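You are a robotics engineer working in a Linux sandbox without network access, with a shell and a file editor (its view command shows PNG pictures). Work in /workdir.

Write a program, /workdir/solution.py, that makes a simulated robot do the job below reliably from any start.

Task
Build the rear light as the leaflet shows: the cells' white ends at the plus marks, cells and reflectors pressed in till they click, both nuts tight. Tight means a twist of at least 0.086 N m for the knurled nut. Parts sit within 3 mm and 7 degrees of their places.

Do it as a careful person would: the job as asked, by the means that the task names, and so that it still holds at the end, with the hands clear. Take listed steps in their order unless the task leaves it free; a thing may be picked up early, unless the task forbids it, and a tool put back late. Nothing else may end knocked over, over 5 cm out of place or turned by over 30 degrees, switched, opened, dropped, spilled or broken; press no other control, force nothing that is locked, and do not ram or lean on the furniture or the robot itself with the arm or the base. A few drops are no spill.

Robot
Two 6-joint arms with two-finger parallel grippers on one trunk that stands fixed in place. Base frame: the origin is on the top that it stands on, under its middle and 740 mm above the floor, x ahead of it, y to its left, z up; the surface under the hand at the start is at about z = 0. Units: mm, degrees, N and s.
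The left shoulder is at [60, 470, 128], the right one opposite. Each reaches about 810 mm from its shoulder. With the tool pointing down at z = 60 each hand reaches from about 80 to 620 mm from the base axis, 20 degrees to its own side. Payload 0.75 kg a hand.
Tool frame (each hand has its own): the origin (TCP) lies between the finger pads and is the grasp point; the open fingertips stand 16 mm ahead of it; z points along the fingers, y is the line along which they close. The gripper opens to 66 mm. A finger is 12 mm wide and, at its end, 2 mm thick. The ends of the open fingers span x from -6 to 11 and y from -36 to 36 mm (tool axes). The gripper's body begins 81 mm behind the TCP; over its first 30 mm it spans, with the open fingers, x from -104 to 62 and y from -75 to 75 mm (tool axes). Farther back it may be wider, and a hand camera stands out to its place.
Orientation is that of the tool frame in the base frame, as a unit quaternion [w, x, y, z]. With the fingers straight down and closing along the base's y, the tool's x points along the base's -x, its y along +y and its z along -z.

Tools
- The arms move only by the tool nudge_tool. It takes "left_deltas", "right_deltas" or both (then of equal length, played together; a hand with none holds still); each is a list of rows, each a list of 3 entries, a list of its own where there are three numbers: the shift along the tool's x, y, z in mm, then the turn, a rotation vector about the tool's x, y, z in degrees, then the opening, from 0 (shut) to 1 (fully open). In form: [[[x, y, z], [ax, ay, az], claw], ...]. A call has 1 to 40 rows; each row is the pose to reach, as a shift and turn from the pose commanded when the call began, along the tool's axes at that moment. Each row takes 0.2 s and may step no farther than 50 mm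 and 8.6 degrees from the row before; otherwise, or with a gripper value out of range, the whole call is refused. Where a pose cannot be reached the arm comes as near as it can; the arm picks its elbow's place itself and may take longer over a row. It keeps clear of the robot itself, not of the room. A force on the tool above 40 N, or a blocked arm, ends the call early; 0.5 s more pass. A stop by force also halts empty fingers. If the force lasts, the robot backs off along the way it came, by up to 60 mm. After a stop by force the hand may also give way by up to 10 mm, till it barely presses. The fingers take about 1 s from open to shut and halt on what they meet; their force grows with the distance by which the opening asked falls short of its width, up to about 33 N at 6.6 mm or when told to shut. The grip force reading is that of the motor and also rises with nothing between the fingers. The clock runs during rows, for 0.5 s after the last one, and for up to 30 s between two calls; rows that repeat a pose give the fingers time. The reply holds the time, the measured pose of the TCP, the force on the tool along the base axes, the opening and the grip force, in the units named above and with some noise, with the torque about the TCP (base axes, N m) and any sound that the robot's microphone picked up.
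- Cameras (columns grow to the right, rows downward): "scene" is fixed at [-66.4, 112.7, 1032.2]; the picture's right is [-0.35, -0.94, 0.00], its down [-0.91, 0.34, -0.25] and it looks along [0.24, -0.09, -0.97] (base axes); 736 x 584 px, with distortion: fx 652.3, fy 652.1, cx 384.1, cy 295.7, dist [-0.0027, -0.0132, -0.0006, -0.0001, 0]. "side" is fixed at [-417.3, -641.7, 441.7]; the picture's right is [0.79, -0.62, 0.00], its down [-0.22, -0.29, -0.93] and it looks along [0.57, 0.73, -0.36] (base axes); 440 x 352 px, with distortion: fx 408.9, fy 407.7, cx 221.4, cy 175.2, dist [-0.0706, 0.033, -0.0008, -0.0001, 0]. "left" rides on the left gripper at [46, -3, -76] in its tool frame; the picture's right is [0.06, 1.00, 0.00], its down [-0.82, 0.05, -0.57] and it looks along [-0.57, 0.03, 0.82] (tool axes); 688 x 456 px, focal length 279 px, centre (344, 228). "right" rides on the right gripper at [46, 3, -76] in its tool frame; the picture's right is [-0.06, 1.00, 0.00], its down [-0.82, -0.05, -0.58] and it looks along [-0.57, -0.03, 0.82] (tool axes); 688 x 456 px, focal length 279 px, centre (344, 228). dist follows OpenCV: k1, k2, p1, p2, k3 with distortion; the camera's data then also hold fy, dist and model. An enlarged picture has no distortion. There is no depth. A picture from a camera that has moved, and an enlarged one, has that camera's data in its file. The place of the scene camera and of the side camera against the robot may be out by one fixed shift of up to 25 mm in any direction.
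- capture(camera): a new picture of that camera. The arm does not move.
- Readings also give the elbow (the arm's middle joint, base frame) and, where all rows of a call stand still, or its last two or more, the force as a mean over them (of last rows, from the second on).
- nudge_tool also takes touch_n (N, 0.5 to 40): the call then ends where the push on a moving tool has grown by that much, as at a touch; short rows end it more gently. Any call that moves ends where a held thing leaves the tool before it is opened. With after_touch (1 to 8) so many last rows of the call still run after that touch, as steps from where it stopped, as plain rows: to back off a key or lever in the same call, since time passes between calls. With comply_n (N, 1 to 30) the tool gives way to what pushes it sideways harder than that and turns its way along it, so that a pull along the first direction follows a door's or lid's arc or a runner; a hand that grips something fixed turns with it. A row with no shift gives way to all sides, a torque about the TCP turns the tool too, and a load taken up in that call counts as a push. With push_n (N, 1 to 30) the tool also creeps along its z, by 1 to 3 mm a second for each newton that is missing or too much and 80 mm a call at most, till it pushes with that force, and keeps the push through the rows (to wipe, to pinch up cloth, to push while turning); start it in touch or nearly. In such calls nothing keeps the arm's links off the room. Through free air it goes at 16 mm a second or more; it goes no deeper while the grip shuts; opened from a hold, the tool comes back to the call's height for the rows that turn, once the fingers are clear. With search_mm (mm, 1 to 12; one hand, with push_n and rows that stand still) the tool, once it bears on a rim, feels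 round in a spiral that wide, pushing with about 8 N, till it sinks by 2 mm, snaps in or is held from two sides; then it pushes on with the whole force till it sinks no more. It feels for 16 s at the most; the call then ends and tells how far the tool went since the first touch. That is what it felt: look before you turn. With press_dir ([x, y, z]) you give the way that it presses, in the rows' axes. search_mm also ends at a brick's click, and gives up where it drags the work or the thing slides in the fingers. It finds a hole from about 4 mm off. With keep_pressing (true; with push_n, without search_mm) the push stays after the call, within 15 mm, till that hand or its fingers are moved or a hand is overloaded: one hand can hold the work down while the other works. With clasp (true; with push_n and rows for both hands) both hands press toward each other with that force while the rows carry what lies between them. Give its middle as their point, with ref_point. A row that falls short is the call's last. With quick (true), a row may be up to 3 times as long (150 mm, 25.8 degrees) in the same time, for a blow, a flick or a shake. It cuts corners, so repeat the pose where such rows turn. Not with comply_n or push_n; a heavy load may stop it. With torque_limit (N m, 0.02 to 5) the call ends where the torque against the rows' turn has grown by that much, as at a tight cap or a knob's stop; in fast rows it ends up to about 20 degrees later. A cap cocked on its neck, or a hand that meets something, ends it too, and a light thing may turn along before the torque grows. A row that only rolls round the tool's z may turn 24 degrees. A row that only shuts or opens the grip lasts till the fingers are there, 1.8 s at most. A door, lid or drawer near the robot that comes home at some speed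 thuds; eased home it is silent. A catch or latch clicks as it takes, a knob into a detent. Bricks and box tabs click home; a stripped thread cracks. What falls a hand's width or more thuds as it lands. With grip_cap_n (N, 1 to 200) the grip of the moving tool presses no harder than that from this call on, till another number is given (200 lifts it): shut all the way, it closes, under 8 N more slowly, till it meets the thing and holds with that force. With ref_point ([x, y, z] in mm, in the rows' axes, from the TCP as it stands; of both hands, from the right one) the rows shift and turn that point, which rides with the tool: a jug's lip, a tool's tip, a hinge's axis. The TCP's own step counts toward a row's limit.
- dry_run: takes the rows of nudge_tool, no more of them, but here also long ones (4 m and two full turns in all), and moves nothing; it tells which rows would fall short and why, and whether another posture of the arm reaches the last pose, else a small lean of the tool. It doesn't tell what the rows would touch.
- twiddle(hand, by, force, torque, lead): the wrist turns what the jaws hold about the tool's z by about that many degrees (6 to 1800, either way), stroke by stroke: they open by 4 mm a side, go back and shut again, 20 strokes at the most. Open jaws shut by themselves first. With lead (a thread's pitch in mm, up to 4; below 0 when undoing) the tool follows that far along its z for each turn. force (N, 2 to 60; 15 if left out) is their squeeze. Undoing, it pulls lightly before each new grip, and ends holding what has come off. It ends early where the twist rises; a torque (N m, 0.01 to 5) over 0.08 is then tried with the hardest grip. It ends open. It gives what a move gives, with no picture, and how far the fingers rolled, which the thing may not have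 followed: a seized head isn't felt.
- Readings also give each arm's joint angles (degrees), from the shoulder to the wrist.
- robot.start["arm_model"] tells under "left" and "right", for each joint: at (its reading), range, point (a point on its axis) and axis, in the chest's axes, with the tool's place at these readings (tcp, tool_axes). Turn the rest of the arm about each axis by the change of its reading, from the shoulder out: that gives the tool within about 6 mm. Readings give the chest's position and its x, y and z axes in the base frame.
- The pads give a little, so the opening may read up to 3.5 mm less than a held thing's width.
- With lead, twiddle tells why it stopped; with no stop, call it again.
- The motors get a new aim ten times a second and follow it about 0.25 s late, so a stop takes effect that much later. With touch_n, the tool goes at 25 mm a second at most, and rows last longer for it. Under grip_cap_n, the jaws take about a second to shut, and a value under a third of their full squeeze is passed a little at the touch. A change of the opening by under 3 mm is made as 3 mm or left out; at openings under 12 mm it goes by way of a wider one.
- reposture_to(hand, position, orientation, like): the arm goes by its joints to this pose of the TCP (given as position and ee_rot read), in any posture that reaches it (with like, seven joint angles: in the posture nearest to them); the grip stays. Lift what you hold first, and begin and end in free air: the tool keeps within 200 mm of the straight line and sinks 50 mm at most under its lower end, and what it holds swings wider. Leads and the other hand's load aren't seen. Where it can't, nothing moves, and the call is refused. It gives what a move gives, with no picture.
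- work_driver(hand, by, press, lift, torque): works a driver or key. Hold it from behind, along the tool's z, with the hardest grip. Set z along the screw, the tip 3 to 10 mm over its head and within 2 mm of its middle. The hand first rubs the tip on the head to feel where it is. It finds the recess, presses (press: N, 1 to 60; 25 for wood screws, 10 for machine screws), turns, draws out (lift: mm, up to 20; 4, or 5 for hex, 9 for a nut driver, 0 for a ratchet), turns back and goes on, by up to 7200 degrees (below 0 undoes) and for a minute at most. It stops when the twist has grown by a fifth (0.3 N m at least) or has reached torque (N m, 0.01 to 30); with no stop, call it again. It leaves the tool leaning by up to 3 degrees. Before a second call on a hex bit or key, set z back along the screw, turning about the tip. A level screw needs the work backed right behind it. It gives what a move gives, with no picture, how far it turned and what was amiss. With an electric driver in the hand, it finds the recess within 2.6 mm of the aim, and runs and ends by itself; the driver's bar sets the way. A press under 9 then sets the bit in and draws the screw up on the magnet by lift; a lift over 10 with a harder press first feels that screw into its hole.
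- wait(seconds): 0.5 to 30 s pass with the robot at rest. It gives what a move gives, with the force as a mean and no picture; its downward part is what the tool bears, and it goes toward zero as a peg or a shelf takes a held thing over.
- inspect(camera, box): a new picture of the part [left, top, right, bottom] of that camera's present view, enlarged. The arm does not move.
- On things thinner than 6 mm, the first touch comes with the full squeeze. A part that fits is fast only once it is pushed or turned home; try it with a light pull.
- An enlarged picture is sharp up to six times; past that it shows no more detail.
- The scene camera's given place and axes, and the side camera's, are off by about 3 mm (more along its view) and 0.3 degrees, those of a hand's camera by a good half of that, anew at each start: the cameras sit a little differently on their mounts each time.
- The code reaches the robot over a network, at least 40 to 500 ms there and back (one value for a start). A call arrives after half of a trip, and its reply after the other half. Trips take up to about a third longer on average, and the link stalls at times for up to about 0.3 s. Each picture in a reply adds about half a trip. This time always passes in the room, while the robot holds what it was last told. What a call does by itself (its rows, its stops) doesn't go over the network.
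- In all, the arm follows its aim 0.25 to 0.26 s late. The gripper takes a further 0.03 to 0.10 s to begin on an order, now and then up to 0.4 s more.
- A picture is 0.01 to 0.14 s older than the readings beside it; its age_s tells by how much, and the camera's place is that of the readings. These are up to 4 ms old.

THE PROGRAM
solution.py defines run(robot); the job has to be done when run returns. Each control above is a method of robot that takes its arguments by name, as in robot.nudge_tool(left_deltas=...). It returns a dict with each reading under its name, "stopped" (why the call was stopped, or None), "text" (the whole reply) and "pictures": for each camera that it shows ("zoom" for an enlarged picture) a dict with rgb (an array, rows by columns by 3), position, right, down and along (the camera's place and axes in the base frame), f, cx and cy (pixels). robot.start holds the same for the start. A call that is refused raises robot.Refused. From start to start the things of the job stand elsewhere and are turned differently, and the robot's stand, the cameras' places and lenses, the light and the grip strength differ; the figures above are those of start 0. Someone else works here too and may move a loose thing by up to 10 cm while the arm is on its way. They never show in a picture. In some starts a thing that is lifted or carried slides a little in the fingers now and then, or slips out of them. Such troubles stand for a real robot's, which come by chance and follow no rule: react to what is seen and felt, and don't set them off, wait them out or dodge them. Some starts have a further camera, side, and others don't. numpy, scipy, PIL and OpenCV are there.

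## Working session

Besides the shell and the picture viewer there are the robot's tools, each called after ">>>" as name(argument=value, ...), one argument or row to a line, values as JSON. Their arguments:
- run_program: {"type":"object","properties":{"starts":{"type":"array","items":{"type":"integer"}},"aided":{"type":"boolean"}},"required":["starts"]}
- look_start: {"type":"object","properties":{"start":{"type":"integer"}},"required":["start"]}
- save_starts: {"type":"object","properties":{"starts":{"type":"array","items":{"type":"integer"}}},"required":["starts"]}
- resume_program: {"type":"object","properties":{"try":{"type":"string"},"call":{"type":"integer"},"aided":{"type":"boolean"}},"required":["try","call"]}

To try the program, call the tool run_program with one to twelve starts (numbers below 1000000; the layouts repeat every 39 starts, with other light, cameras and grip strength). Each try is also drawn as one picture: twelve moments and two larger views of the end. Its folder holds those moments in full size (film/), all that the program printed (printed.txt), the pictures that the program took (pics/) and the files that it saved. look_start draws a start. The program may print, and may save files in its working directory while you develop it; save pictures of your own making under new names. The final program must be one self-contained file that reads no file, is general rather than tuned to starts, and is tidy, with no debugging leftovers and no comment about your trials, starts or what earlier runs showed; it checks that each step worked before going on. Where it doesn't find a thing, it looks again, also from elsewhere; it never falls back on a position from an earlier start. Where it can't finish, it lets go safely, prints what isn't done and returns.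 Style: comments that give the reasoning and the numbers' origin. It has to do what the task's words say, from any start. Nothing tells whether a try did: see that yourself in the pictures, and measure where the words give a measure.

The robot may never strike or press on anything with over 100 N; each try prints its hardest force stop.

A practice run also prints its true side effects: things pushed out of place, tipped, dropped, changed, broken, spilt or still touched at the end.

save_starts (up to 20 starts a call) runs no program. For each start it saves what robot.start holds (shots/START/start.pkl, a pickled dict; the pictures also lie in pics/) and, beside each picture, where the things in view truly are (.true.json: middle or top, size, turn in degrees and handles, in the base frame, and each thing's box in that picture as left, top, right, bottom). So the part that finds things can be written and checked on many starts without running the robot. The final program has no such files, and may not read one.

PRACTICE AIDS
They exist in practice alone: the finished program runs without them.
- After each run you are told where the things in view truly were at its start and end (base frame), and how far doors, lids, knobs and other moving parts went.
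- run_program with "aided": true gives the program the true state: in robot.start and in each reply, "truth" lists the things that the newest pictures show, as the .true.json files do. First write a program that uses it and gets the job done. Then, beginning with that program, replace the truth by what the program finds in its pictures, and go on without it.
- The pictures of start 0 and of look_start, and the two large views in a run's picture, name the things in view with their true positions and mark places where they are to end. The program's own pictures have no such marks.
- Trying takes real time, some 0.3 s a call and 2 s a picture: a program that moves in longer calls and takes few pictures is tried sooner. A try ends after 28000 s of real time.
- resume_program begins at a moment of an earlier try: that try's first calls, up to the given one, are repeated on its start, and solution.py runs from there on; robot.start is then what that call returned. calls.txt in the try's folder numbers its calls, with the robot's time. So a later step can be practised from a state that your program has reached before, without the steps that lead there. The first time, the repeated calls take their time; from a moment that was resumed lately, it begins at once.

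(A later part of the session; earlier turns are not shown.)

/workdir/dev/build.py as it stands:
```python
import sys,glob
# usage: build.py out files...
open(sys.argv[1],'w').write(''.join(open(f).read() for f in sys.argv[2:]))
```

```bash
cd /workdir && cat src/h_job.py
```

```text
# ----------------------------------------------------------------------------------------
# The job, in the leaflet's order: each part, what carries it, and its places on that.
# ----------------------------------------------------------------------------------------
STEPS = (
    (BOARD, HOLDER, [(0, 0, FLOOR_Z)]),
    (CUP, BOARD, [(0, 0, BOARD_TOP)]),
    (CELL, HOLDER, [(0, CELL_Y, 39.3), (0, -CELL_Y, 39.3)]),
    (COVER, HOLDER, [(0, 0, WALL_Z)]),
    (NUT, HOLDER, [(0, STUD_Y, WALL_Z + COVER_TOP), (0, -STUD_Y, WALL_Z + COVER_TOP)]),
    (REFLECTOR, COVER, [(0, FRAME_Y, COVER_TOP), (0, -FRAME_Y, COVER_TOP)]),
)
TOUCH = 6          # N; more than the joints' friction takes up
FIRM = 36          # N; a push fit takes up to 25 N, and the joints' friction up to 8
PITCH = 0.8        # mm; the studs are M5
PATIENCE = 12      # tries with any one part
STROKE = 300       # degrees; most of the wrist's range
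TWIST = 0.105      # N m; 0.086 is asked for, and the rest is for the errors of the reading


class Seat:
    def __init__(self, kind, base, place):
        self.kind, self.base, self.place = kind, base, pose(place)
        self.part, self.misses, self.pushes, self.clicked, self.done = None, 0, 0, False, False

    @property
    def pose(self):
        return self.base.pose @ self.place

    def nearest(self):
        """Of the poses in which the part looks seated, the one most like its own."""
        twins = [self.pose @ twin for twin in alike(self.kind)]
        return min(twins, key=lambda T: norm(gap(self.part.pose, T)[3:]))

    def offset(self):
        """How far the part is from its place: sideways, upward and the angle."""
        off, axis = gap(self.part.pose, self.nearest()), 0 if self.kind is CELL else 2
        tilt = angle_between(self.part.pose[:3, axis], self.pose[:3, axis])
        return norm(off[:2]), off[2], tilt if self.kind in (CELL, CUP, NUT) else norm(off[3:])


class Job(Workplace):
    def __init__(self, robot):
        super().__init__(robot)
        self.seats, self.troubled = {}, False

    # ---- Taking and putting -------------------------------------------------------------

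    def size_up(self, part, seat):
        """Plans the grasp. The part is measured with the hand turned as it will grasp, so that
        what is unknown about the arm is the same in both."""
        others = self.apart_from(part)
        plan = best_grasp(self.arms, part, others, seat, self.allowed)
        for _ in range(3):
            if plan.arm:
                arm, T = plan.arm, plan.grasp @ pose(-60 * EZ)
                self.use(arm)
            else:
                arm, T = self.upright_over(self.in_lane(at_height(part.pose, 100))[:3, 3])
            self.travel(arm, arm.within_reach(T), plan.opening)
            self.measure(arm, part)
            plan = best_grasp(self.arms, part, others, seat, self.allowed)
            if plan.arm is arm and arm.is_over(plan.grasp):
                return plan
        raise Trouble(f"there is no way to take the {part.kind.name}")

    def take(self, part, seat):
        """Picks the part up, in a way that suits the seat's pose if one is given."""
        grip, plan = GRIPS[part.kind], self.size_up(part, seat)
        arm = plan.arm
        above = part.kind.top + part.pose[2, 3] + 4 - carry(plan.grasp, finger_points(plan.opening))[:, 2].min()
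        self.travel(arm, raised(plan.grasp, above + 15), plan.opening)
        arm.come_down(raised(plan.grasp, above), PADS, 1.0)
        self.surveyed, surveyed = False, self.surveyed
        if arm.lower(plan.grasp, TOUCH) > 2.5:
            raise Trouble(f"the fingers met something beside the {part.kind.name}")
        arm.set_fingers(0, grip_cap_n=grip.squeeze)
        held = inverse(arm.tool) @ part.pose
        if not arm.grips(grip.width_in(held)):
            self.doubt(part)
            raise Trouble(f"the fingers did not shut on the {part.kind.name}")
        held[1, 3] = 0                       # the fingers have brought it to their middle
        arm.load, arm.held = part, held
        self.loose.remove(part)
        arm.lift(25)
        self.check_hand(arm)
        self.surveyed = surveyed
        return arm

    def let_go(self, arm):
        part, arm.load = arm.load, None
        part.pose = arm.tool @ arm.held
        arm.relax()
        arm.set_fingers(GRIPS[part.kind].width_in(arm.held) + 5)
        arm.lift(25)
        return part

    def set_aside(self, arm, seat):
        """Puts the held part down on a free spot from where an arm can take it to the seat's pose."""
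        kind, options = arm.load.kind, []
        # One that has swung far in the fingers is not set down level: it swings back as it meets the table.
        swing = heading((-arm.held[2, 2], arm.held[0, 2]))
        held = pose(PADS, turn(EY * (swing - np.clip(swing, -32, 32)))) @ pose(-PADS) @ arm.held
        spots = [np.array([x, y, kind.rest]) for x in range(170, 400, 30) for y in range(-270, 271, 30)]
        spots = [spot for spot in spots if min(thing.distance(spot[None])[0] for thing in self.things) > kind.size + 30]
        spots.sort(key=lambda spot: max(norm(spot - shoulder(side)) for side in (1, -1)))
        for spot, yaw in itertools.product(spots[:24:3], (0, 90, 180, 270)[:max(1, kind.period // 90)]):
            there = Thing(kind, pose(spot, yaw=yaw))
            cost, T = best_placing(arm, kind, held, there.pose, self.things)
            if cost < math.inf:
                options.append((cost + best_grasp(self.arms, there, self.things, seat).cost, T))
        if not options:
            raise Trouble(f"there is no room to put the {kind.name} down")
        T = min(options, key=lambda pair: pair[0])[1]
        self.travel(arm, raised(T, 20 - carry(T @ arm.held, kind.shape.points[:, :3])[:, 2].min()))
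        arm.lower(raised(T, -1.5), TOUCH)
        part = self.let_go(arm)
        part.pose = settled(kind, at_height(part.pose, kind.rest))
        self.loose.append(part)

    def fetch(self, seats):
        """Gets a part for one of these seats into a hand that reaches that seat, and gives the seat."""
        kind, arm = seats[0].kind, self.busy
        for _ in range(3):
            if arm and arm.load:
                seat = min(seats, key=lambda seat: best_placing(arm, kind, arm.held, seat.pose, self.things)[0])
                if best_placing(arm, kind, arm.held, seat.pose, self.things)[1] is not None:
                    return seat
                self.set_aside(arm, seat.pose)
            if not self.surveyed:
                self.survey()
            if not any(part.kind is kind for part in self.loose):
                self.sweep(kind)
                for seat in seats:           # it may have slipped from the fingers right into its place
                    if norm(gap(self.loose[-1].pose, seat.pose)[:2]) < 2.5:
                        self.assign(self.loose.pop(), seat)
                        return seat
            parts = [part for part in self.loose if part.kind is kind]
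            parts = list(filter(self.on_holder, parts)) or parts         # one that lies there is in the way
            pairs = [(best_grasp(self.arms, part, self.apart_from(part), seat.pose, self.allowed).cost, part, seat)
                     for part in parts for seat in seats]
            cost, part, seat = min(pairs, key=lambda pair: pair[0])
            arm = self.take(part, seat.pose if cost < math.inf else None)
        raise Trouble(f"no arm brings the {kind.name} to its place")

    def aim(self, arm, seat):
        """The tool's pose that has the held part on its seat. After each miss it lies farther along
        a spiral, out to the 0.9 mm that the measurements may be off."""
        place = seat.pose
        if seat.kind is COVER:               # its walls pass the cells' ends by 1 mm: it meets them half way
            a, b = (carry(inverse(place), cell.part.pose[:3, 3])[0] / 2 for cell in self.seats[CELL])
            place = place @ pose((a + b) / 2 * EX, yaw=heading((2 * CELL_Y, b - a)))
        T = best_placing(arm, seat.kind, arm.held, place, self.things)[1]
        if T is None:
            raise Trouble(f"the {seat.kind.name} sits badly in the fingers")
        return pose(turn(EZ * 137.5 * seat.misses) @ EX * min(0.3 * seat.misses, 0.9)) @ T

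    def hover(self, arm, seat):
        """Brings the held part to 2 mm over where it meets its seat, true to half a millimetre."""
        kind, height = seat.kind, GRIPS[seat.kind].entry + 2
        self.travel(arm, raised(self.aim(arm, seat), height + 15))
        self.check_hand(arm)
        self.sight_holder(arm)
        ends = np.array([[0, 0, 0]] if kind.period == 0 else [[20, 0, 0], [-20, 0, 0]])
        ends = np.array([[0, STUD_Y, 0], [0, -STUD_Y, 0]]) if kind is COVER else ends
        for _ in range(3):
            arm.come_down(raised(self.aim(arm, seat), height), carry(arm.held, ends), 0.5)
            self.check_hand(arm)
            if kind is REFLECTOR:
                self.check_cover(arm, seat.base)
            T = self.aim(arm, seat)
            if arm.miss(T, carry(arm.held, ends))[0] < 0.9:
                break
        return T

    def check_cover(self, arm, cover):
        """The cover has play on the studs, and its frames leave the reflectors none."""
        seen = inverse(arm.camera) @ cover.pose
        play = freedom(seen, (0.5, 0.5, 0.1), (0.05, 0.05, 0.4), seen[:3, 3])
        fit = arm.sight(arm.look(carry(seen, COVER.shape.points[:, :3])), COVER.shape, cover.pose, play,
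                        self.in_the_way(arm, cover))
        if fit.share > 0.5 and fit.count > 40:
            cover.pose = arm.camera @ fit.pose

    def put_in(self, arm, seat):
        kind = seat.kind
        T = self.hover(arm, seat)
        if arm.lower(raised(T, -1.5), TOUCH) - 1.5 > GRIPS[kind].stop:
            seat.misses += 1
            raise Trouble(f"the {kind.name} does not go in")
        self.assign(arm.load, seat)
        self.let_go(arm)
        seat.part.pose = raised(seat.nearest(), max(seat.offset()[1], 0))
        seat.clicked = arm.clicked

    def assign(self, part, seat):
        self.fitted.append(part)
        seat.part, seat.pushes, seat.clicked = part, 0, False

    def unseat(self, seat):
        self.fitted.remove(seat.part)
        self.loose.append(seat.part)
        seat.part = None

    # ---- Making it fast -----------------------------------------------------------------

    def inspect_seat(self, seat):
        """Looks at a part that has been put in, and gives its height over the seat.
        One that lies beside its place in two views counts as loose again."""
        part, arm, expected = seat.part, self.busy, seat.part.pose
        for again in (False, True):
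            part.pose = expected
            if again or arm is None or norm(gap(arm.tool, part.pose)[:2]) > 45:
                arm, T = self.upright_over(np.r_[part.pose[:2, 3], STUD_Z + 40])
                T = T @ pose(yaw=-70 if arm.roll > 0 else 70)
            else:
                T = at_height(arm.tool, max(STUD_Z, part.pose[2, 3] + part.kind.top) + 30)
            self.travel(arm, arm.within_reach(T), FULL_OPENING)
            self.sight_holder(arm)
            seen = self.check_place(arm, part)
            aside, above, angle = seat.offset()
            if seen and aside < 2.5 and above < GRIPS[seat.kind].stop and angle < 6:
                return above
        self.unseat(seat)
        raise Trouble(f"the {seat.kind.name} does not lie in its place")

    def press_home(self, seat):
        """Presses on the part's middle with the shut fingertips."""
        top = seat.part.pose[:3, 3] + seat.kind.top * EZ
        arm, T = self.upright_over(top + TIP_Z * EZ)
        T = T @ pose(-3.6 * EX)              # the middle of the tips
        self.travel(arm, raised(T, 25), 0)
        arm.come_down(raised(T, 4), TIP_Z * EZ, 1.0)
        seat.pushes += 1
        try:
            arm.lower(raised(T, -8), FIRM)
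            arm.relax()
            arm.lift(25)
        finally:
            seat.clicked = arm.clicked

    def screw(self, seat, above, pace):
        """Up to four strokes on a nut that stands so far above the cover. Gives the angle after which it
        withstood TWIST, or infinity if it did not.

        Once the nut bears, its twist grows by 0.015 N m a degree, and fingers that slip on it walk off it.
        As a stop comes 0.25 s late, the strokes that may end on the cover go at the slow pace.
        """
        # The tips stand 5 mm over the nut's foot, which keeps them over the frames as they go down with it.
        arm, T = self.upright_over(seat.pose[:3, 3] + (max(above, 0) + 5 + TIP_Z) * EZ)
        T = T @ pose(yaw=-STROKE / 2) @ pose(-1.5 * EX)       # the nut toward the middle of the pads
        self.travel(arm, raised(T, 25), 28)
        arm.come_down(raised(T, 9), TIP_Z * EZ, 0.9)
        if arm.lower(T, TOUCH) > 2.5:
            raise Trouble("the fingers met the nut")
        arm.relax(2.5)                       # as far as the nut goes down; the push also makes the thread catch
        turned, stopped = 0, False
        while turned < 4 * STROKE - 30 and not stopped:
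            if arm.roll > STROKE / 2 - 30:
                arm.roll_to(-STROKE / 2)
            arm.set_fingers(0, grip_cap_n=200)
            if not arm.grips(GRIPS[NUT].width):
                raise Trouble("the fingers did not shut on the nut")
            # The twist counts from a call's start, so each grip is turned in one call, of 40 rows at most.
            start, rate = arm.roll, 23 if above - PITCH * (turned + STROKE) / 360 > 1.2 else pace
            try:
                arm.roll_to(min(start + 38 * rate, STROKE / 2), rate, torque_limit=TWIST)
            except Trouble:
                stopped = "torque grew" in arm.reply["stopped"] and arm.grips(GRIPS[NUT].width)
                if not stopped:
                    raise
            turned += arm.roll - start
            arm.set_fingers(28)
        arm.lift(25)
        return turned if stopped else math.inf

    def tighten(self, seat, above):
        """A nut is tight when it is seen to be down and withstands TWIST in a fresh grip."""
        pace = 4.0
        for _ in range(5):
            turned = self.screw(seat, above, pace)
            above = self.inspect_seat(seat)
            if turned < 30 and above < 1.5:
                return
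            pace = 2.0 if turned < math.inf else 4.0
        raise Trouble("the nut does not come tight")

    def click_in(self, seat):
        """A part that two firm pushes do not click in rests on a rim or a contact tab: it is put in anew."""
        while not seat.clicked:
            if seat.pushes == 2:
                self.unseat(seat)
                raise Trouble(f"the {seat.kind.name} does not click")
            self.press_home(seat)
            if not seat.clicked:
                self.inspect_seat(seat)
        seat.part.pose = at_height(seat.part.pose, seat.pose[2, 3])

    def make_fast(self, seat):
        above = self.inspect_seat(seat)
        if seat.kind is NUT:
            self.tighten(seat, above)
        elif seat.kind in (CELL, REFLECTOR):
            self.click_in(seat)
        seat.done = True

    # ---- The whole ----------------------------------------------------------------------

    def recover(self):
        """After a trouble: the hand comes free, and keeps a part only if it truly has it."""
        arm = self.busy
        if arm is None:
            return
        arm.relax()
        if arm.load:
            arm.set_fingers(0, hold=3)
            if not arm.grips(GRIPS[arm.load.kind].width_in(arm.held)):
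                arm.load, self.surveyed = None, False
        if not arm.load:
            arm.set_fingers(arm.opening + 8)
        arm.lift(30)

    def step(self, seats):
        """One go at the next thing to do for these seats."""
        seat = next((seat for seat in seats if seat.part and not seat.done), None)
        if seat is None:
            seat = self.fetch([seat for seat in seats if not seat.part])
        if seat.part is None:
            self.put_in(self.busy, seat)
        self.make_fast(seat)

    def persist(self, action, *arguments):
        """Does something, over again after each trouble. Tells whether it got done."""
        for _ in range(PATIENCE):
            try:
                if self.troubled:
                    self.recover()
                self.troubled = False
                action(*arguments)
                return True
            except (Trouble, self.robot.Refused, np.linalg.LinAlgError) as trouble:
                print(f"trouble: {trouble}")
                self.troubled = True
        return False

    def get_ready(self):
        for arm in self.arms:
            self.park(arm)
        self.survey()

    def build(self):
        """Fits the parts in their order. Each step rests on those before it, so it ends where one fails."""
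        for kind, carrier, places in STEPS:
            base = next(thing for thing in self.things if thing.kind is carrier)
            seats = self.seats[kind] = [Seat(kind, base, place) for place in places]
            while not all(seat.done for seat in seats):
                if not self.persist(self.step, seats):
                    return

    def withdraw(self):
        """Puts down whatever is still held and takes the hand away."""
        if self.busy and self.busy.load:
            self.set_aside(self.busy, None)
        self.use(None)

    def report(self):
        for kind, _, places in STEPS:
            done = sum(seat.done for seat in self.seats.get(kind, []))
            if done < len(places):
                print(f"not done: {kind.name} ({done} of {len(places)} fitted)")


def run(robot):
    job = Job(robot)
    if job.persist(job.get_ready):
        job.build()
    if not job.persist(job.withdraw):
        print("not done: the hand is not clear of the work")
    job.report()
```

View /workdir/runs/050_start114/film.png

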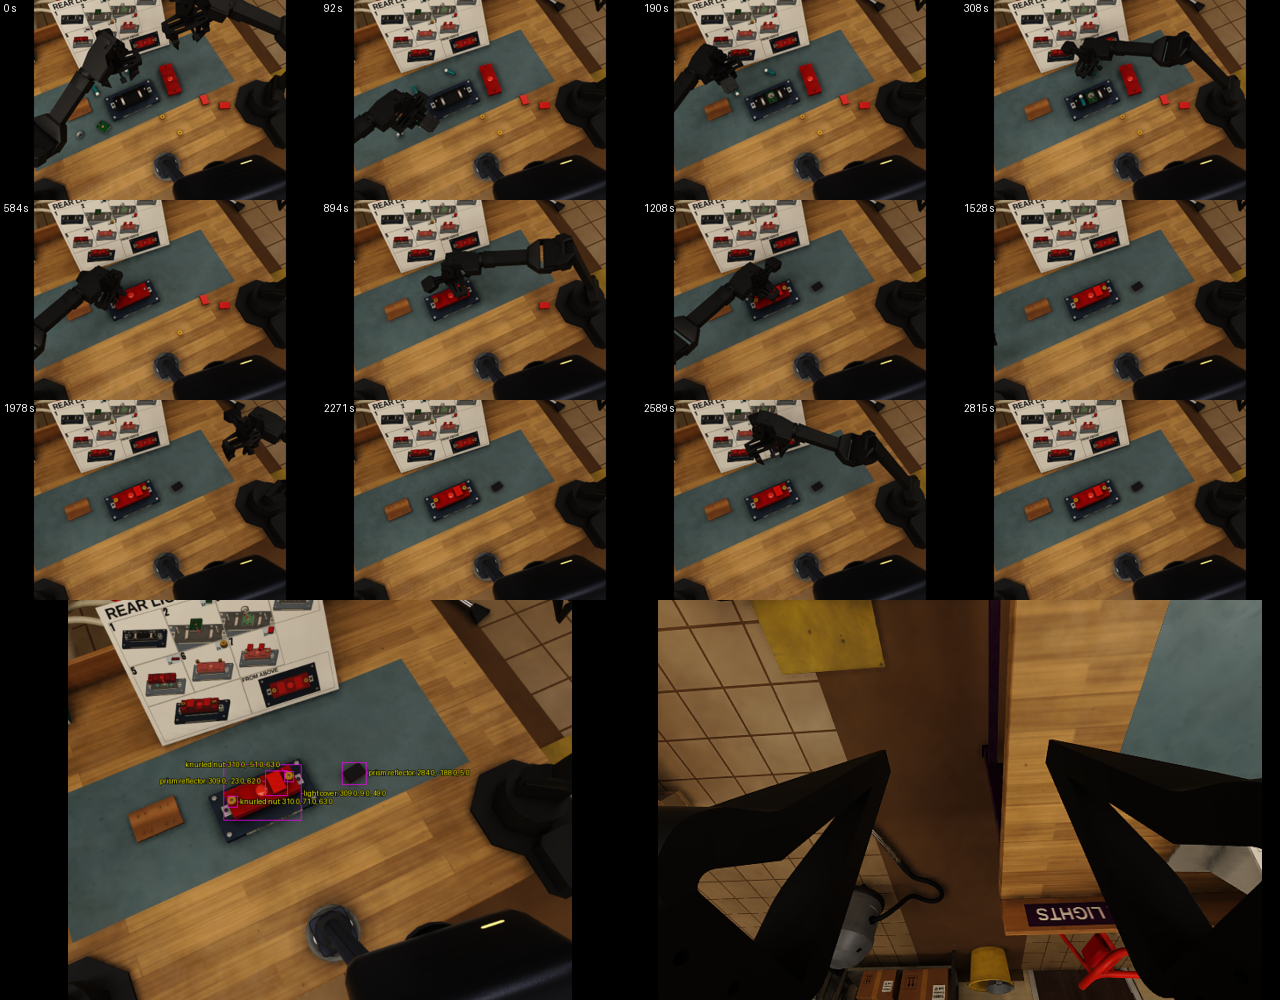

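```bash
cd /workdir && cp -r src src_old11 && cp solution.py dev/solution_v11.py && grep -n "left the tool\|stopped" runs/050_start114/calls.txt | head; wc -l runs/050_start114/calls.txt; sed -n 1,5p runs/050_start114/calls.txt | cut -c1-200; ls runs/050_start114/pics | tail -400 | head -80 | tr '\n' ' '
```

```text
1980 runs/050_start114/calls.txt
1 0.8 s reposture_to
2 1.8 s nudge_tool
3 9.1 s nudge_tool
4 9.9 s reposture_to
5 10.8 s nudge_tool
1702_left.json 1702_left.png 1706_right.json 1706_right.png 1709_right.json 1709_right.png 1711_right.json 1711_right.png 1715_left.json 1715_left.png 1716_left.json 1716_left.png 1718_left.json 1718_left.png 1719_zoom.json 1719_zoom.png 1725_scene.json 1725_scene.png 1726_zoom.json 1726_zoom.png 1727_zoom.json 1727_zoom.png 1728_zoom.json 1728_zoom.png 1729_zoom.json 1729_zoom.png 1730_zoom.json 1730_zoom.png 1731_zoom.json 1731_zoom.png 1732_zoom.json 1732_zoom.png 1733_zoom.json 1733_zoom.png 1734_zoom.json 1734_zoom.png 1736_left.json 1736_left.png 1738_left.json 1738_left.png 1740_left.json 1740_left.png 1745_right.json 1745_right.png 1747_right.json 1747_right.png 1749_right.json 1749_right.png 174_zoom.json 174_zoom.png 1754_left.json 1754_left.png 1757_left.json 1757_left.png 1759_left.json 1759_left.png 1763_right.json 1763_right.png 1766_right.json 1766_right.png 1768_right.json 1768_right.png 1773_left.json 1773_left.png 1776_left.json 1776_left.png 1778_left.json 1778_left.png 1782_right.json 1782_right.png 1785_right.json 1785_right.png 1787_right.json 1787_right.png 1791_left.json 1791_left.png 1792_left.json 1792_left.png 1795_left.json 1795_left.png 
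```

```bash
cd /workdir && grep -l "left the tool" runs/*/printed.txt | while read f; do echo "== $f"; grep -n -B2 -A2 "left the tool" $f | cut -c1-170 | head -12; done | head -150
```

```text
== runs/028_start47/printed.txt
19-   held left [ 3.6   0.15 20.5 ] lean 0 open 33.4
20-== put_in left diode board[261.  -3.] | call 45 t 80.6 real 82
21:   t 83.7 call 47 REPLY stopped in row 1 (left hand): the held thing left the tool; the commanded pose is now the measured one
22:stopped in row 1 (left hand): the held thing left the tool; the commanded pose is now the measured one; trying again
23-== recover  | call 47 t 83.7 real 84
24-== step  | call 51 t 89.4 real 87
== runs/028_start76/printed.txt
188-   held right [ 1.91  0.08 18.01] lean 0 open 16.6
189-== put_in right knurled nut[303. -53.] | call 450 t 637.0 real 444
190:   t 640.1 call 451 REPLY stopped in row 4 (right hand): the held thing left the tool; the commanded pose is now the measured one
191:stopped in row 4 (right hand): the held thing left the tool; the commanded pose is now the measured one; trying again
192-== recover  | call 451 t 640.1 real 446
193:   t 641.3 call 452 REPLY stopped in row 1 (right hand): the held thing left the tool; the commanded pose is now the measured one
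194:stopped in row 1 (right hand): the held thing left the tool; the commanded pose is now the measured one; trying again
195-== recover  | call 452 t 641.3 real 446
196-== step  | call 456 t 646.9 real 448
== runs/038_start40/printed.txt
132-      lower d 6.0 push 0: tips [  80.71 -126.57   11.2 ] tilt [0.12 0.05] yaw 77.5 F [1.3 1.  5.9] open 66.1
133-      lower d 6.0 push 0: tips [  81.26 -127.98    3.16] tilt [-0.29  0.04] yaw 77.0 F [1.8 2.  3.7] open 66.1
134:   t 462.6 call 284 REPLY stopped in row 8 (right hand): the held thing left the tool; the commanded pose is now the measured one
135:stopped in row 8 (right hand): the held thing left the tool; the commanded pose is now the measured one; trying again
136-== recover  | call 284 t 462.6 real 352
137-== step  | call 288 t 468.3 real 355
--
259-   [80] check_hand nut share 1.00 n 58 strain 0.2 moved [ 0.01  0.   -0.21  0.43  0.    0.  ]
260-   [81] sight_holder holder share 0.89 n 89 strain 0.8 moved [-0.16  0.27 -0.13 -0.01 -0.03  0.03]
261:   t 919.5 call 580 REPLY stopped in row 5 (right hand): the held thing left the tool; the commanded pose is now the measured one
262:stopped in row 5 (right hand): the held thing left the tool; the commanded pose is now the measured one; trying again
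263-== recover  | call 580 t 919.5 real 659
== runs/038_start52/printed.txt
250-      lower d 6.0 push 0: tips [-0.93 62.69 69.37] tilt [0.17 0.19] yaw 90.4 F [1.5 0.1 4.7] open 28.0
251-      lower d 4.5 push 0: tips [-1.07 62.56 64.67] tilt [0.16 0.15] yaw 90.3 F [ 1.5 -2.1  4.5] open 28.0
252:   t 914.6 call 840 REPLY stopped in row 22 (left hand): the held thing left the tool; the commanded pose is now the measured one
253:stopped in row 22 (left hand): the held thing left the tool; the commanded pose is now the measured one; trying again
254-== recover  | call 840 t 914.6 real 712
255-== step  | call 843 t 918.5 real 714
== runs/040_start64/printed.txt
16-      lower d 6.0 push 0: tips [ 69.48 338.85   5.43] tilt [ 0.03 -0.08] yaw -12.7 F [1.8 0.  5.1] open 44.0
17-      lower d 3.9 push 0: tips [ 69.56 339.21   1.2 ] tilt [ 0.01 -0.09] yaw -12.7 F [ 1.1 -1.4  4.5] open 44.0
18:   t 105.0 call 42 REPLY stopped in row 7 (left hand): the held thing left the tool; the commanded pose is now the measured one
19:stopped in row 7 (left hand): the held thing left the tool; the commanded pose is now the measured one; trying again
20-== recover  | call 42 t 105.0 real 113
21-== step  | call 46 t 111.5 real 116
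== runs/049_start105/printed.txt
1:trouble: stopped in row 9 (right hand): the held thing left the tool; the commanded pose is now the measured one
== runs/049_start109/printed.txt
1-trouble: the fingers did not shut on the knurled nut
2:trouble: stopped in row 21 (right hand): the held thing left the tool; the commanded pose is now the measured one
3-trouble: the fingers did not shut on the reflector
4-trouble: the reflector is not where it was seen
== runs/050_start114/printed.txt
1:trouble: stopped in row 17 (right hand): the held thing left the tool; the commanded pose is now the measured one
2-trouble: the reflector does not click
3-trouble: the fingers did not shut on the reflector
```

```bash
cd /workdir && cat dev/dbg.py; cat dev/res.py; cat b.sh; ls dev
```

```text
# ---------------- development only ----------------
import pickle, time, builtins, traceback
np.set_printoptions(linewidth=200, suppress=True, precision=2)
DBG = dict(n=0, save=True, verbose=1, calls=0, keep=True, log=[], t0=time.time())
KINDS = {k.name: k for k in (HOLDER, TRAY, LEAFLET, ROBOT, *PARTS)}
class Proxy:
    def __init__(self, robot): self._r = robot; self.start = robot.start; self.Refused = robot.Refused
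    def __getattr__(self, name):
        f = getattr(self._r, name)
        def call(**kw):
            r = f(**kw); DBG["calls"] += 1
            if "truth" in r: DBG["truth"] = r["truth"]
            if name == "dry_run" and "every row" not in r["text"] and DBG["verbose"] > 1: print("   dry", r["text"][:200])
            return r
        return call
def overlay(shape, T, view, others=()):
    img = (255 * (view.rgb[:, :, ::-1] / 255.) ** .7).astype(np.uint8)
    img[view.clear == 0, 2] = np.maximum(img[view.clear == 0, 2], 60)
    places, pixels, normals, tones = visible_edges(shape, T, view, others)
    if len(places):
        o, q = find_edges(view, pixels, normals, tones, 2)
        for p, a, b in zip(pixels, o, q):
            cv2.circle(img, tuple(np.round(p * 8).astype(int)), 8, (0, 255, 0) if abs(a) < 1.2 and b > .25 else (255, 0, 255), -1, cv2.LINE_AA, 3)
    return img
_search = search
def search(shape, T, view, free, others=()):
    fit = _search(shape, T, view, free, others); views = [view]
    import sys
    who = sys._getframe(1).f_code.co_name
    if who == "sight": who = sys._getframe(2).f_code.co_name
    if who != "find":
        name = next((k.name.split()[-1] for k in (HOLDER, *PARTS) if k.shape is shape or k.near is shape), "other")
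        DBG["n"] += 1
        if DBG["verbose"]: print(f"   [{DBG['n']}] {who} {name} share {fit.share:.2f} n {fit.count} strain {fit.strain:.1f} moved {gap(fit.pose, T)}")
        if DBG["save"]:
            img = overlay(shape, fit.pose, views[0], others)
            cv2.putText(img, f"{DBG['n']} {who} {name} {fit.share:.2f}", (4, 30), 0, .6, (0, 255, 255), 1)
            cv2.imwrite(f"fit{DBG['n']:03d}.jpg", img)
            v = views[0]
            if DBG.get("keep"): pickle.dump(dict(n=DBG["n"], who=who, name=name, pose=fit.pose, prior=T, free=free, share=fit.share, f=v.f, centre=v.centre, cam=v.pose, png=cv2.imencode(".png", np.dstack([v.rgb, v.clear]))[1], others=[(o.boxes, w) for o, w in others], opening=DBG.get("opening"), boxes=list(shape.boxes)), open(f"fit{DBG['n']:03d}.pkl", "wb"))
    return fit
_read = Arm.read
def read(self, reply):
    _read(self, reply); DBG["opening"] = self.opening; DBG["t"] = reply.get("time")
    extra = [l for l in reply.get("text", "").split("\n") if l and not l.startswith(("left_", "right_", "time", "chest", "left joints allow", "right joints allow", "stops so far"))]
    if reply is not self.robot.start and (extra or reply.get("stopped")): print("   t", reply["time"], "call", DBG["calls"], "REPLY", " / ".join(extra)[:300] or reply.get("stopped"))
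    if hasattr(self, "command"): DBG["log"].append((DBG["calls"], self.name, self.in_step, self.command.copy(), self.q.copy(), self.force.copy(), np.array(reply[self.name + "_torque"]), self.opening))
Arm.read = read
_come = Arm.come_down
def come_down(self, T, point, tolerance, tries=6):
    n = DBG["calls"]; ok = _come(self, T, point, tolerance, tries)
    print(f"   come_down {ok} calls {DBG['calls'] - n} miss", np.array(self.miss(T, point)))
    return ok
Arm.come_down = come_down
def rel(T):
    g = inverse(DBG["job"].holder.pose) @ T
    return np.r_[g[:3, 3], g[:2, 2] / DEG, heading(g[:3, 0])]
_send = Arm.send
def send(self, *a, **kw):
    import sys
    f = sys._getframe(1)
    _send(self, *a, **kw)
    if f.f_code.co_name == "lower" and DBG["verbose"]:
        T = inverse(DBG["job"].holder.pose) @ self.tool @ (self.held if self.load else pose(TIP_Z * EZ, DOWN))
        print(f"      lower d {f.f_locals['depth']:.1f} push {f.f_locals['push']}:", "part" if self.load else "tips", T[:3, 3], "tilt", T[:2, 2] / DEG, "yaw %.1f" % heading(T[:3, 0]), "F", self.force, "open", self.opening)
Arm.send = send
def dump(job, tag):
    things = job.things + [a.load for a in job.arms if a.load and a.load not in job.things]
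    ix = lambda t: None if t is None else next(i for i, x in enumerate(things) if x is t)
    st = dict(calls=DBG["calls"], n=DBG["n"], things=[(t.kind.name, t.pose, t.quality) for t in things], fixed=list(map(ix, job.fixed)), fitted=list(map(ix, job.fitted)), loose=list(map(ix, job.loose)),
              holder=ix(job.holder), scene_camera=job.scene_camera, busy=job.busy and job.busy.name, surveyed=job.surveyed, missed=job.missed,
              seats={k.name: [(ix(s.base), s.place[:3, 3], ix(s.part), s.clicked, s.done) for s in v] for k, v in job.seats.items()},
              arms=[dict(cal=a.calibration.__dict__, load=ix(a.load), **{k: getattr(a, k) for k in ("mount", "offsets", "held", "command", "in_step", "claw", "learnt_lag", "q", "opening", "force")}) for a in job.arms])
    pickle.dump(st, open(f"state{DBG['calls']:04d}.pkl", "wb"))
    pickle.dump(DBG["log"], open("log.pkl", "wb"))
def restore(job, path):
    st = pickle.load(open(path, "rb")); DBG["calls"] = st["calls"]; DBG["n"] = st["n"]
    things = [Thing(KINDS[k], T, q) for k, T, q in st["things"]]; get = lambda i: None if i is None else things[i]
    job.fixed, job.fitted, job.loose = ([things[i] for i in st[k]] for k in ("fixed", "fitted", "loose"))
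    job.holder, job.scene_camera, job.surveyed, job.missed = get(st["holder"]), st["scene_camera"], st["surveyed"], st["missed"]
    for k, v in st["seats"].items():
        job.seats[KINDS[k]] = []
        for base, place, part, clicked, done in v:
            s = Seat(KINDS[k], things[base], place); s.part, s.clicked, s.done = get(part), clicked, done; job.seats[KINDS[k]].append(s)
    for a, d in zip(job.arms, st["arms"]):
        a.calibration.__dict__.update(d.pop("cal")); a.load = get(d.pop("load")); a.__dict__.update(d)
        a.lens = View(job.robot.capture(camera=a.name)["pictures"][a.name])
        if a.name == st["busy"]: job.busy = a
def traced(cls, name, save=False, after=None):
    f = getattr(cls, name)
    def g(self, *a, **kw):
        what = " ".join(x.kind.name + (str(x.pose[:2, 3].round()) if hasattr(x, "pose") else "") if hasattr(x, "kind") else x.name for x in a if hasattr(x, "kind") or hasattr(x, "name"))
        print(f"== {name} {what} | call {DBG['calls']} t {DBG.get('t')} real {time.time() - DBG['t0']:.0f}")
        if save and self.holder: dump(self, name)
        r = f(self, *a, **kw)
        if after: after(self, r, *a)
        return r
    setattr(cls, name, g)
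traced(Job, "step", True); traced(Job, "put_in", True); traced(Job, "make_fast", True); traced(Job, "set_aside"); traced(Job, "press_home"); traced(Job, "tighten"); traced(Job, "screw", after=lambda job, r, *a: print("   turned", r)); traced(Job, "recover"); traced(Workplace, "sweep"); traced(Workplace, "calibrate")
traced(Job, "take", after=lambda job, arm, *a: print("   held", arm.name, arm.held[:3, 3], "lean", round(angle_between(arm.tool[:3, 2], -EZ)), "open", arm.opening))
traced(Job, "inspect_seat", after=lambda job, r, seat: print("   seat", rel(seat.part.pose), "offset", np.array(seat.offset()), *[(t["centre"], t["yaw"], t["tilt"]) for t in DBG.get("truth", []) if seat.kind.name in t["name"] and norm(np.array(t["centre"][:2]) - seat.pose[:2, 3]) < 25]))
traced(Workplace, "survey", after=lambda job, r: print("   ", [(t.kind.name[:8], t.pose[:3, 3].round().tolist(), round(float(t.quality), 2)) for t in job.things[1:]]))
def build(self):
    for kind, carrier, places in STEPS:
        base = next(thing for thing in self.things if thing.kind is carrier)
        seats = self.seats.setdefault(kind, [Seat(kind, base, place) for place in places])
        while not all(seat.done for seat in seats):
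            if not self.persist(self.step, seats): return
Job.build = build
_init = Job.__init__
def init(self, robot):
    _init(self, robot); DBG["job"] = self
    if DBG.get("resume"): restore(self, DBG["resume"]); self.get_ready = lambda: None
Job.__init__ = init
_run = run
def run(robot):
    try: _run(Proxy(robot))
    finally:
        pickle.dump(DBG["log"], open("log.pkl", "wb")); print("END calls", DBG["calls"], "real", round(time.time() - DBG["t0"]))
DBG["resume"] = "/workdir/runs/045_start70/state0806.pkl"
DBG["verbose"] = 1
_al = Workplace.allowed
def allowed(self, arm, T, opening):
    ok = _al(self, arm, T, opening)
    print("ASK", ok, opening, arm.opening, "yaw %.0f" % heading(T[:3, 0]), "z", T[:3, 2], T[:3, 3], DBG.get("drytext", "")[:130].replace("right hand would fall short", ""))
    return ok
Workplace.allowed = allowed
def allows(self, *poses):
    way = self.way_through([self.command, *map(self.calibration.joints, poses)], 150, 30)[-40:]
    reply = self.robot.dry_run(**self.rows(chain(self.command, self.side)[0], way))
    DBG["drytext"] = f"n={len(way)} " + reply["text"]
    short = reply.get(self.name + " hand would fall short", "").split("(")[0]
    return str(len(way)) not in re.findall(r"\d+", short)
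Arm.allows = allows
#!/bin/sh
cd /workdir && python3 dev/build.py solution.py src/[a-z]_*.py "$@" && python3 -c "exec(open('solution.py').read())"
a.png
b.png
ba0.py
ba1.pkl
ba1.py
ba2.py
ba3.py
ba4.py
ba5.py
build.py
c.png
cal1.py
cal2.py
cal3.py
cal_007_start12.pkl
cal_007_start29.pkl
cal_007_start5.pkl
cams0.pkl
ce1.py
dbg.py
fr1.py
fr2.py
fs.py
geo.py
head0.py
kf2.py
kf3.py
kfit.py
kin.py
lag1.png
lag1.py
lag2.py
lagrows.npy
layouts.py
lib0.py
lib1.py
m.png
m0.png
m12.png
m16.png
m20.png
m24.png
m28.png
m32.png
m36.png
m4.png
m8.png
mo.py
mont.py
near.py
o1.txt
o2.txt
oh.py
oh2.py
pc.py
pe.py
pl0.py
pl1.py
pl2.py
plantest.py
qc.py
qd.py
res.py
rf.py
sc1.py
sc2.py
sh.py
shapes_p.py
solution_v11.py
st1.py
st2.py
st3.py
st4.py
sub.py
sum.sh
sv0.py
sv1.py
sv2.py
t1.py
t2.py
t3.py
t4.py
t5.py
top0.png
top1.png
x1.py
x10.py
x2.py
x3.py
x4.py
x5.py
x6.py
x7.py
x8.py
x9.py
x_collect.py
x_grip.py
```

```bash
cd /workdir && awk '$2>880 && $2<1010' runs/050_start114/calls.txt | awk '{printf "%s:%s:%s ", $1,$2,$4} END{print ""}' | fold -w 220; ls runs/050_start114/pics | sed 's/_.*//' | sort -n | uniq | awk '$1>560 && $1<800' | tr '\n' ' '; cat dev/mo.py
```

```text
761:883.3:nudge_tool 762:884.3:nudge_tool 763:884.5:inspect 764:884.6:capture 765:886.3:nudge_tool 766:887.3:nudge_tool 767:888.1:nudge_tool 768:889.1:nudge_tool 769:890.0:nudge_tool 770:892.4:nudge_tool 771:893.7:nudge_
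tool 772:896.2:nudge_tool 773:897.0:nudge_tool 774:898.2:nudge_tool 775:900.6:nudge_tool 776:901.7:nudge_tool 777:902.7:nudge_tool 778:903.6:nudge_tool 779:904.4:nudge_tool 780:904.5:inspect 781:904.7:inspect 782:906.5:n
udge_tool 783:907.6:nudge_tool 784:908.8:nudge_tool 785:910.2:nudge_tool 786:911.2:nudge_tool 787:913.5:nudge_tool 788:914.8:nudge_tool 789:916.0:nudge_tool 790:916.2:capture 791:916.5:inspect 792:919.4:nudge_tool 793:92
0.2:nudge_tool 794:921.4:nudge_tool 795:922.6:nudge_tool 796:923.8:nudge_tool 797:924.9:nudge_tool 798:925.9:nudge_tool 799:927.1:nudge_tool 800:928.3:nudge_tool 801:929.6:nudge_tool 802:930.8:nudge_tool 803:932.8:nudge_
tool 804:934.8:nudge_tool 805:935.7:nudge_tool 806:937.1:nudge_tool 807:937.2:dry_run 808:937.4:dry_run 809:937.5:dry_run 810:937.6:dry_run 811:937.7:dry_run 812:937.9:dry_run 813:938.0:dry_run 814:938.1:dry_run 815:938.
2:dry_run 816:938.4:dry_run 817:938.5:dry_run 818:938.6:dry_run 819:938.8:dry_run 820:938.9:dry_run 821:939.0:dry_run 822:939.1:dry_run 823:939.3:dry_run 824:939.4:dry_run 825:939.5:dry_run 826:939.7:dry_run 827:939.8:dr
y_run 828:939.9:dry_run 829:940.1:dry_run 830:940.2:dry_run 831:940.3:dry_run 832:940.5:dry_run 833:940.6:dry_run 834:940.7:dry_run 835:940.8:dry_run 836:941.0:dry_run 837:941.1:dry_run 838:941.2:dry_run 839:941.4:dry_ru
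n 840:941.5:dry_run 841:941.6:dry_run 842:941.8:dry_run 843:941.9:dry_run 844:942.0:dry_run 845:942.1:dry_run 846:942.3:dry_run 847:942.4:dry_run 848:942.5:dry_run 849:942.7:dry_run 850:942.8:dry_run 851:942.9:dry_run 85
2:943.1:dry_run 853:943.2:dry_run 854:943.4:dry_run 855:943.5:dry_run 856:943.6:dry_run 857:943.7:dry_run 858:943.9:dry_run 859:944.0:dry_run 860:944.1:dry_run 861:944.3:dry_run 862:944.4:dry_run 863:944.5:dry_run 864:94
4.6:dry_run 865:944.8:dry_run 866:944.9:dry_run 867:945.0:dry_run 868:945.1:dry_run 869:945.3:dry_run 870:945.4:dry_run 871:945.7:dry_run 872:945.8:dry_run 873:946.0:dry_run 874:946.1:dry_run 875:946.2:dry_run 876:946.3:
dry_run 877:946.4:dry_run 878:946.6:dry_run 879:946.7:dry_run 880:946.8:dry_run 881:946.9:dry_run 882:947.1:dry_run 883:947.3:dry_run 884:947.4:dry_run 885:947.5:dry_run 886:947.7:dry_run 887:947.8:dry_run 888:947.9:dry_
run 889:948.1:dry_run 890:948.2:dry_run 891:948.4:dry_run 892:948.5:dry_run 893:948.6:dry_run 894:948.7:dry_run 895:948.9:dry_run 896:949.0:dry_run 897:949.1:dry_run 898:949.2:dry_run 899:949.4:dry_run 900:949.5:dry_run 
901:949.6:dry_run 902:949.7:dry_run 903:949.9:dry_run 904:950.0:dry_run 905:950.1:dry_run 906:950.2:dry_run 907:950.4:dry_run 908:950.5:dry_run 909:950.6:dry_run 910:950.7:dry_run 911:950.9:dry_run 912:951.0:dry_run 913:
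951.1:dry_run 914:951.2:dry_run 915:952.1:nudge_tool 916:953.1:nudge_tool 917:953.2:dry_run 918:953.4:dry_run 919:954.7:nudge_tool 920:955.7:nudge_tool 921:955.8:dry_run 922:956.0:dry_run 923:956.1:dry_run 924:956.2:dry_
run 925:956.3:dry_run 926:956.5:dry_run 927:956.6:dry_run 928:956.7:dry_run 929:956.8:dry_run 930:957.0:dry_run 931:957.1:dry_run 932:957.2:dry_run 933:957.4:dry_run 934:957.5:dry_run 935:957.6:dry_run 936:957.7:dry_run 
937:957.9:dry_run 938:958.0:dry_run 939:958.1:dry_run 940:958.3:dry_run 941:958.4:dry_run 942:958.5:dry_run 943:958.7:dry_run 944:958.8:dry_run 945:959.0:dry_run 946:959.1:dry_run 947:959.2:dry_run 948:959.4:dry_run 949:
959.6:dry_run 950:959.8:dry_run 951:959.9:dry_run 952:960.0:dry_run 953:960.1:dry_run 954:960.3:dry_run 955:960.4:dry_run 956:960.5:dry_run 957:960.7:dry_run 958:960.8:dry_run 959:960.9:dry_run 960:961.0:dry_run 961:961.
2:dry_run 962:961.3:dry_run 963:961.5:dry_run 964:961.7:dry_run 965:961.8:dry_run 966:961.9:dry_run 967:962.0:dry_run 968:962.2:dry_run 969:962.3:dry_run 970:962.4:dry_run 971:962.5:dry_run 972:962.7:dry_run 973:962.9:dr
y_run 974:963.0:dry_run 975:963.1:dry_run 976:963.2:dry_run 977:963.3:dry_run 978:963.5:dry_run 979:963.6:dry_run 980:963.7:dry_run 981:963.9:dry_run 982:964.0:dry_run 983:964.2:dry_run 984:964.3:dry_run 985:964.4:dry_ru
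n 986:964.5:dry_run 987:964.7:dry_run 988:964.9:dry_run 989:965.0:dry_run 990:965.1:dry_run 991:965.2:dry_run 992:965.4:dry_run 993:965.5:dry_run 994:965.6:dry_run 995:965.7:dry_run 996:965.9:dry_run 997:966.0:dry_run 99
8:966.1:dry_run 999:966.2:dry_run 1000:966.4:dry_run 1001:966.5:dry_run 1002:966.6:dry_run 1003:966.8:dry_run 1004:966.9:dry_run 1005:967.0:dry_run 1006:967.2:dry_run 1007:967.3:dry_run 1008:967.4:dry_run 1009:967.5:dry_
run 1010:967.7:dry_run 1011:967.8:dry_run 1012:968.0:dry_run 1013:968.1:dry_run 1014:968.2:dry_run 1015:968.3:dry_run 1016:968.5:dry_run 1017:968.6:dry_run 1018:968.7:dry_run 1019:968.9:dry_run 1020:969.0:dry_run 1021:96
9.1:dry_run 1022:969.2:dry_run 1023:969.4:dry_run 1024:969.5:dry_run 1025:969.6:dry_run 1026:969.8:dry_run 1027:969.9:dry_run 1028:970.0:dry_run 1029:970.8:nudge_tool 1030:971.9:nudge_tool 1031:972.0:dry_run 1032:972.1:d
ry_run 1033:977.6:nudge_tool 1034:978.6:nudge_tool 1035:978.8:capture 1036:979.2:inspect 1037:980.8:nudge_tool 1038:981.8:nudge_tool 1039:982.0:dry_run 1040:982.1:dry_run 1041:982.2:dry_run 1042:982.3:dry_run 1043:982.5:
dry_run 1044:982.6:dry_run 1045:982.7:dry_run 1046:982.8:dry_run 1047:983.0:dry_run 1048:983.1:dry_run 1049:983.2:dry_run 1050:983.4:dry_run 1051:983.5:dry_run 1052:983.6:dry_run 1053:983.7:dry_run 1054:983.9:dry_run 105
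5:984.0:dry_run 1056:984.1:dry_run 1057:984.2:dry_run 1058:984.4:dry_run 1059:984.5:dry_run 1060:984.6:dry_run 1061:984.8:dry_run 1062:984.9:dry_run 1063:985.0:dry_run 1064:985.2:dry_run 1065:985.3:dry_run 1066:985.4:dry
_run 1067:985.5:dry_run 1068:985.6:dry_run 1069:985.8:dry_run 1070:985.9:dry_run 1071:986.0:dry_run 1072:986.2:dry_run 1073:986.3:dry_run 1074:986.4:dry_run 1075:986.5:dry_run 1076:986.7:dry_run 1077:986.8:dry_run 1078:9
87.0:dry_run 1079:987.1:dry_run 1080:987.2:dry_run 1081:987.3:dry_run 1082:987.4:dry_run 1083:987.6:dry_run 1084:987.7:dry_run 1085:987.8:dry_run 1086:987.9:dry_run 1087:988.1:dry_run 1088:988.2:dry_run 1089:988.3:dry_ru
n 1090:988.5:dry_run 1091:988.6:dry_run 1092:988.7:dry_run 1093:988.8:dry_run 1094:989.0:dry_run 1095:989.1:dry_run 1096:989.2:dry_run 1097:989.4:dry_run 1098:989.5:dry_run 1099:989.6:dry_run 1100:989.8:dry_run 1101:989.
9:dry_run 1102:990.0:dry_run 1103:990.1:dry_run 1104:990.3:dry_run 1105:990.4:dry_run 1106:990.5:dry_run 1107:990.8:dry_run 1108:991.0:dry_run 1109:991.1:dry_run 1110:991.2:dry_run 1111:991.3:dry_run 1112:991.4:dry_run 1
113:991.6:dry_run 1114:991.7:dry_run 1115:991.8:dry_run 1116:992.0:dry_run 1117:992.1:dry_run 1118:992.2:dry_run 1119:992.4:dry_run 1120:992.5:dry_run 1121:992.6:dry_run 1122:992.8:dry_run 1123:992.9:dry_run 1124:993.0:d
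ry_run 1125:993.2:dry_run 1126:993.3:dry_run 1127:993.4:dry_run 1128:993.5:dry_run 1129:993.7:dry_run 1130:993.8:dry_run 1131:993.9:dry_run 1132:994.1:dry_run 1133:994.2:dry_run 1134:994.4:dry_run 1135:994.5:dry_run 1136
:994.6:dry_run 1137:994.7:dry_run 1138:994.8:dry_run 1139:995.0:dry_run 1140:995.1:dry_run 1141:995.2:dry_run 1142:995.4:dry_run 1143:995.5:dry_run 1144:995.6:dry_run 1145:995.8:dry_run 1146:995.9:dry_run 1147:996.7:nudg
e_tool 1148:997.8:nudge_tool 1149:997.9:dry_run 1150:998.0:dry_run 1151:999.9:nudge_tool 1152:1000.8:nudge_tool 1153:1002.2:nudge_tool 1154:1003.4:nudge_tool 1155:1004.7:nudge_tool 1156:1005.7:nudge_tool 1157:1006.7:nudg
e_tool 1158:1008.8:nudge_tool 1159:1008.9:inspect 
567 568 799 import cv2,sys,numpy as np,glob
# usage: mo.py out ncols scale files...
out,nc,sc=sys.argv[1],int(sys.argv[2]),float(sys.argv[3])
ims=[]
for f in sys.argv[4:]:
    i=cv2.imread(f); 
    i=(255*(i/255.)**0.7).astype(np.uint8)
    i=cv2.resize(i,(int(688*sc),int(688*sc*i.shape[0]/i.shape[1])),interpolation=cv2.INTER_AREA); cv2.putText(i,f.split('/')[-1][:-4],(4,14),0,.45,(0,255,255),1); ims.append(i)
H=max(i.shape[0] for i in ims); ims=[np.pad(i,((0,H-i.shape[0]),(0,0),(0,0))) for i in ims]
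while len(ims)%nc: ims.append(ims[0]*0)
cv2.imwrite(out,np.vstack([np.hstack(ims[k:k+nc]) for k in range(0,len(ims),nc)]))
```

```bash
cd /workdir && awk '$1>1156 && $1<1175' runs/050_start114/calls.txt | tr '\n' ';'; echo; ls runs/050_start114/pics/*.png | sed 's/.*\///' | sort -n | awk -F_ '$1>1030 && $1<1200' | tr '\n' ' '; echo; cat runs/049_start109/printed.txt | head -5; ls runs/049_start109/pics/*scene.png | sed 's/.*\///' | sort -n | tr '\n' ' '
```

```text
1157 1006.7 s nudge_tool;1158 1008.8 s nudge_tool;1159 1008.9 s inspect;1160 1010.6 s nudge_tool;1161 1014.5 s nudge_tool;1162 1015.3 s nudge_tool;1163 1016.7 s nudge_tool;1164 1017.7 s nudge_tool;1165 1019.7 s nudge_tool;1166 1020.6 s reposture_to;1167 1021.4 s nudge_tool;1168 1030.8 s nudge_tool;1169 1031.7 s nudge_tool;1170 1031.8 s capture;1171 1032.0 s inspect;1172 1032.2 s inspect;1173 1032.3 s inspect;1174 1032.5 s inspect;
1087_right.png 1088_zoom.png 
trouble: the fingers did not shut on the knurled nut
trouble: stopped in row 21 (right hand): the held thing left the tool; the commanded pose is now the measured one
trouble: the fingers did not shut on the reflector
trouble: the reflector is not where it was seen
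trouble: the reflector is not where it was seen
000_scene.png 009_scene.png 376_scene.png 1229_scene.png 1322_scene.png 1398_scene.png 1474_scene.png 1549_scene.png 1625_scene.png 1702_scene.png 1834_scene.png 1976_scene.png 
```

```bash
cd /workdir && ls runs/050_start114/pics/*.png | sed 's/.*\///' | sort -n | awk -F_ '$1+0>900 && $1+0<1230' | tr '\n' ' '; echo; ls runs/049_start109/pics/*.png | sed 's/.*\///' | sort -n | awk -F_ '$1+0>900 && $1+0<1240' | tr '\n' ' '
```

```text
1087_right.png 1088_zoom.png 1212_zoom.png 1223_scene.png 1224_zoom.png 1225_zoom.png 1226_zoom.png 1227_zoom.png 1228_zoom.png 1229_zoom.png 
906_zoom.png 907_zoom.png 917_right.png 918_zoom.png 1127_right.png 1128_zoom.png 1219_zoom.png 1229_scene.png 1230_zoom.png 1231_zoom.png 1232_zoom.png 1233_zoom.png 1234_zoom.png 1235_zoom.png 1236_zoom.png 1237_zoom.png 1238_zoom.png 
```

```bash
cd /workdir && python3 dev/mo.py dev/a.png 2 0.9 runs/050_start114/pics/1088_zoom.png runs/050_start114/pics/1212_zoom.png runs/049_start109/pics/1128_zoom.png runs/049_start109/pics/1219_zoom.png
```

```text
(no output)
```

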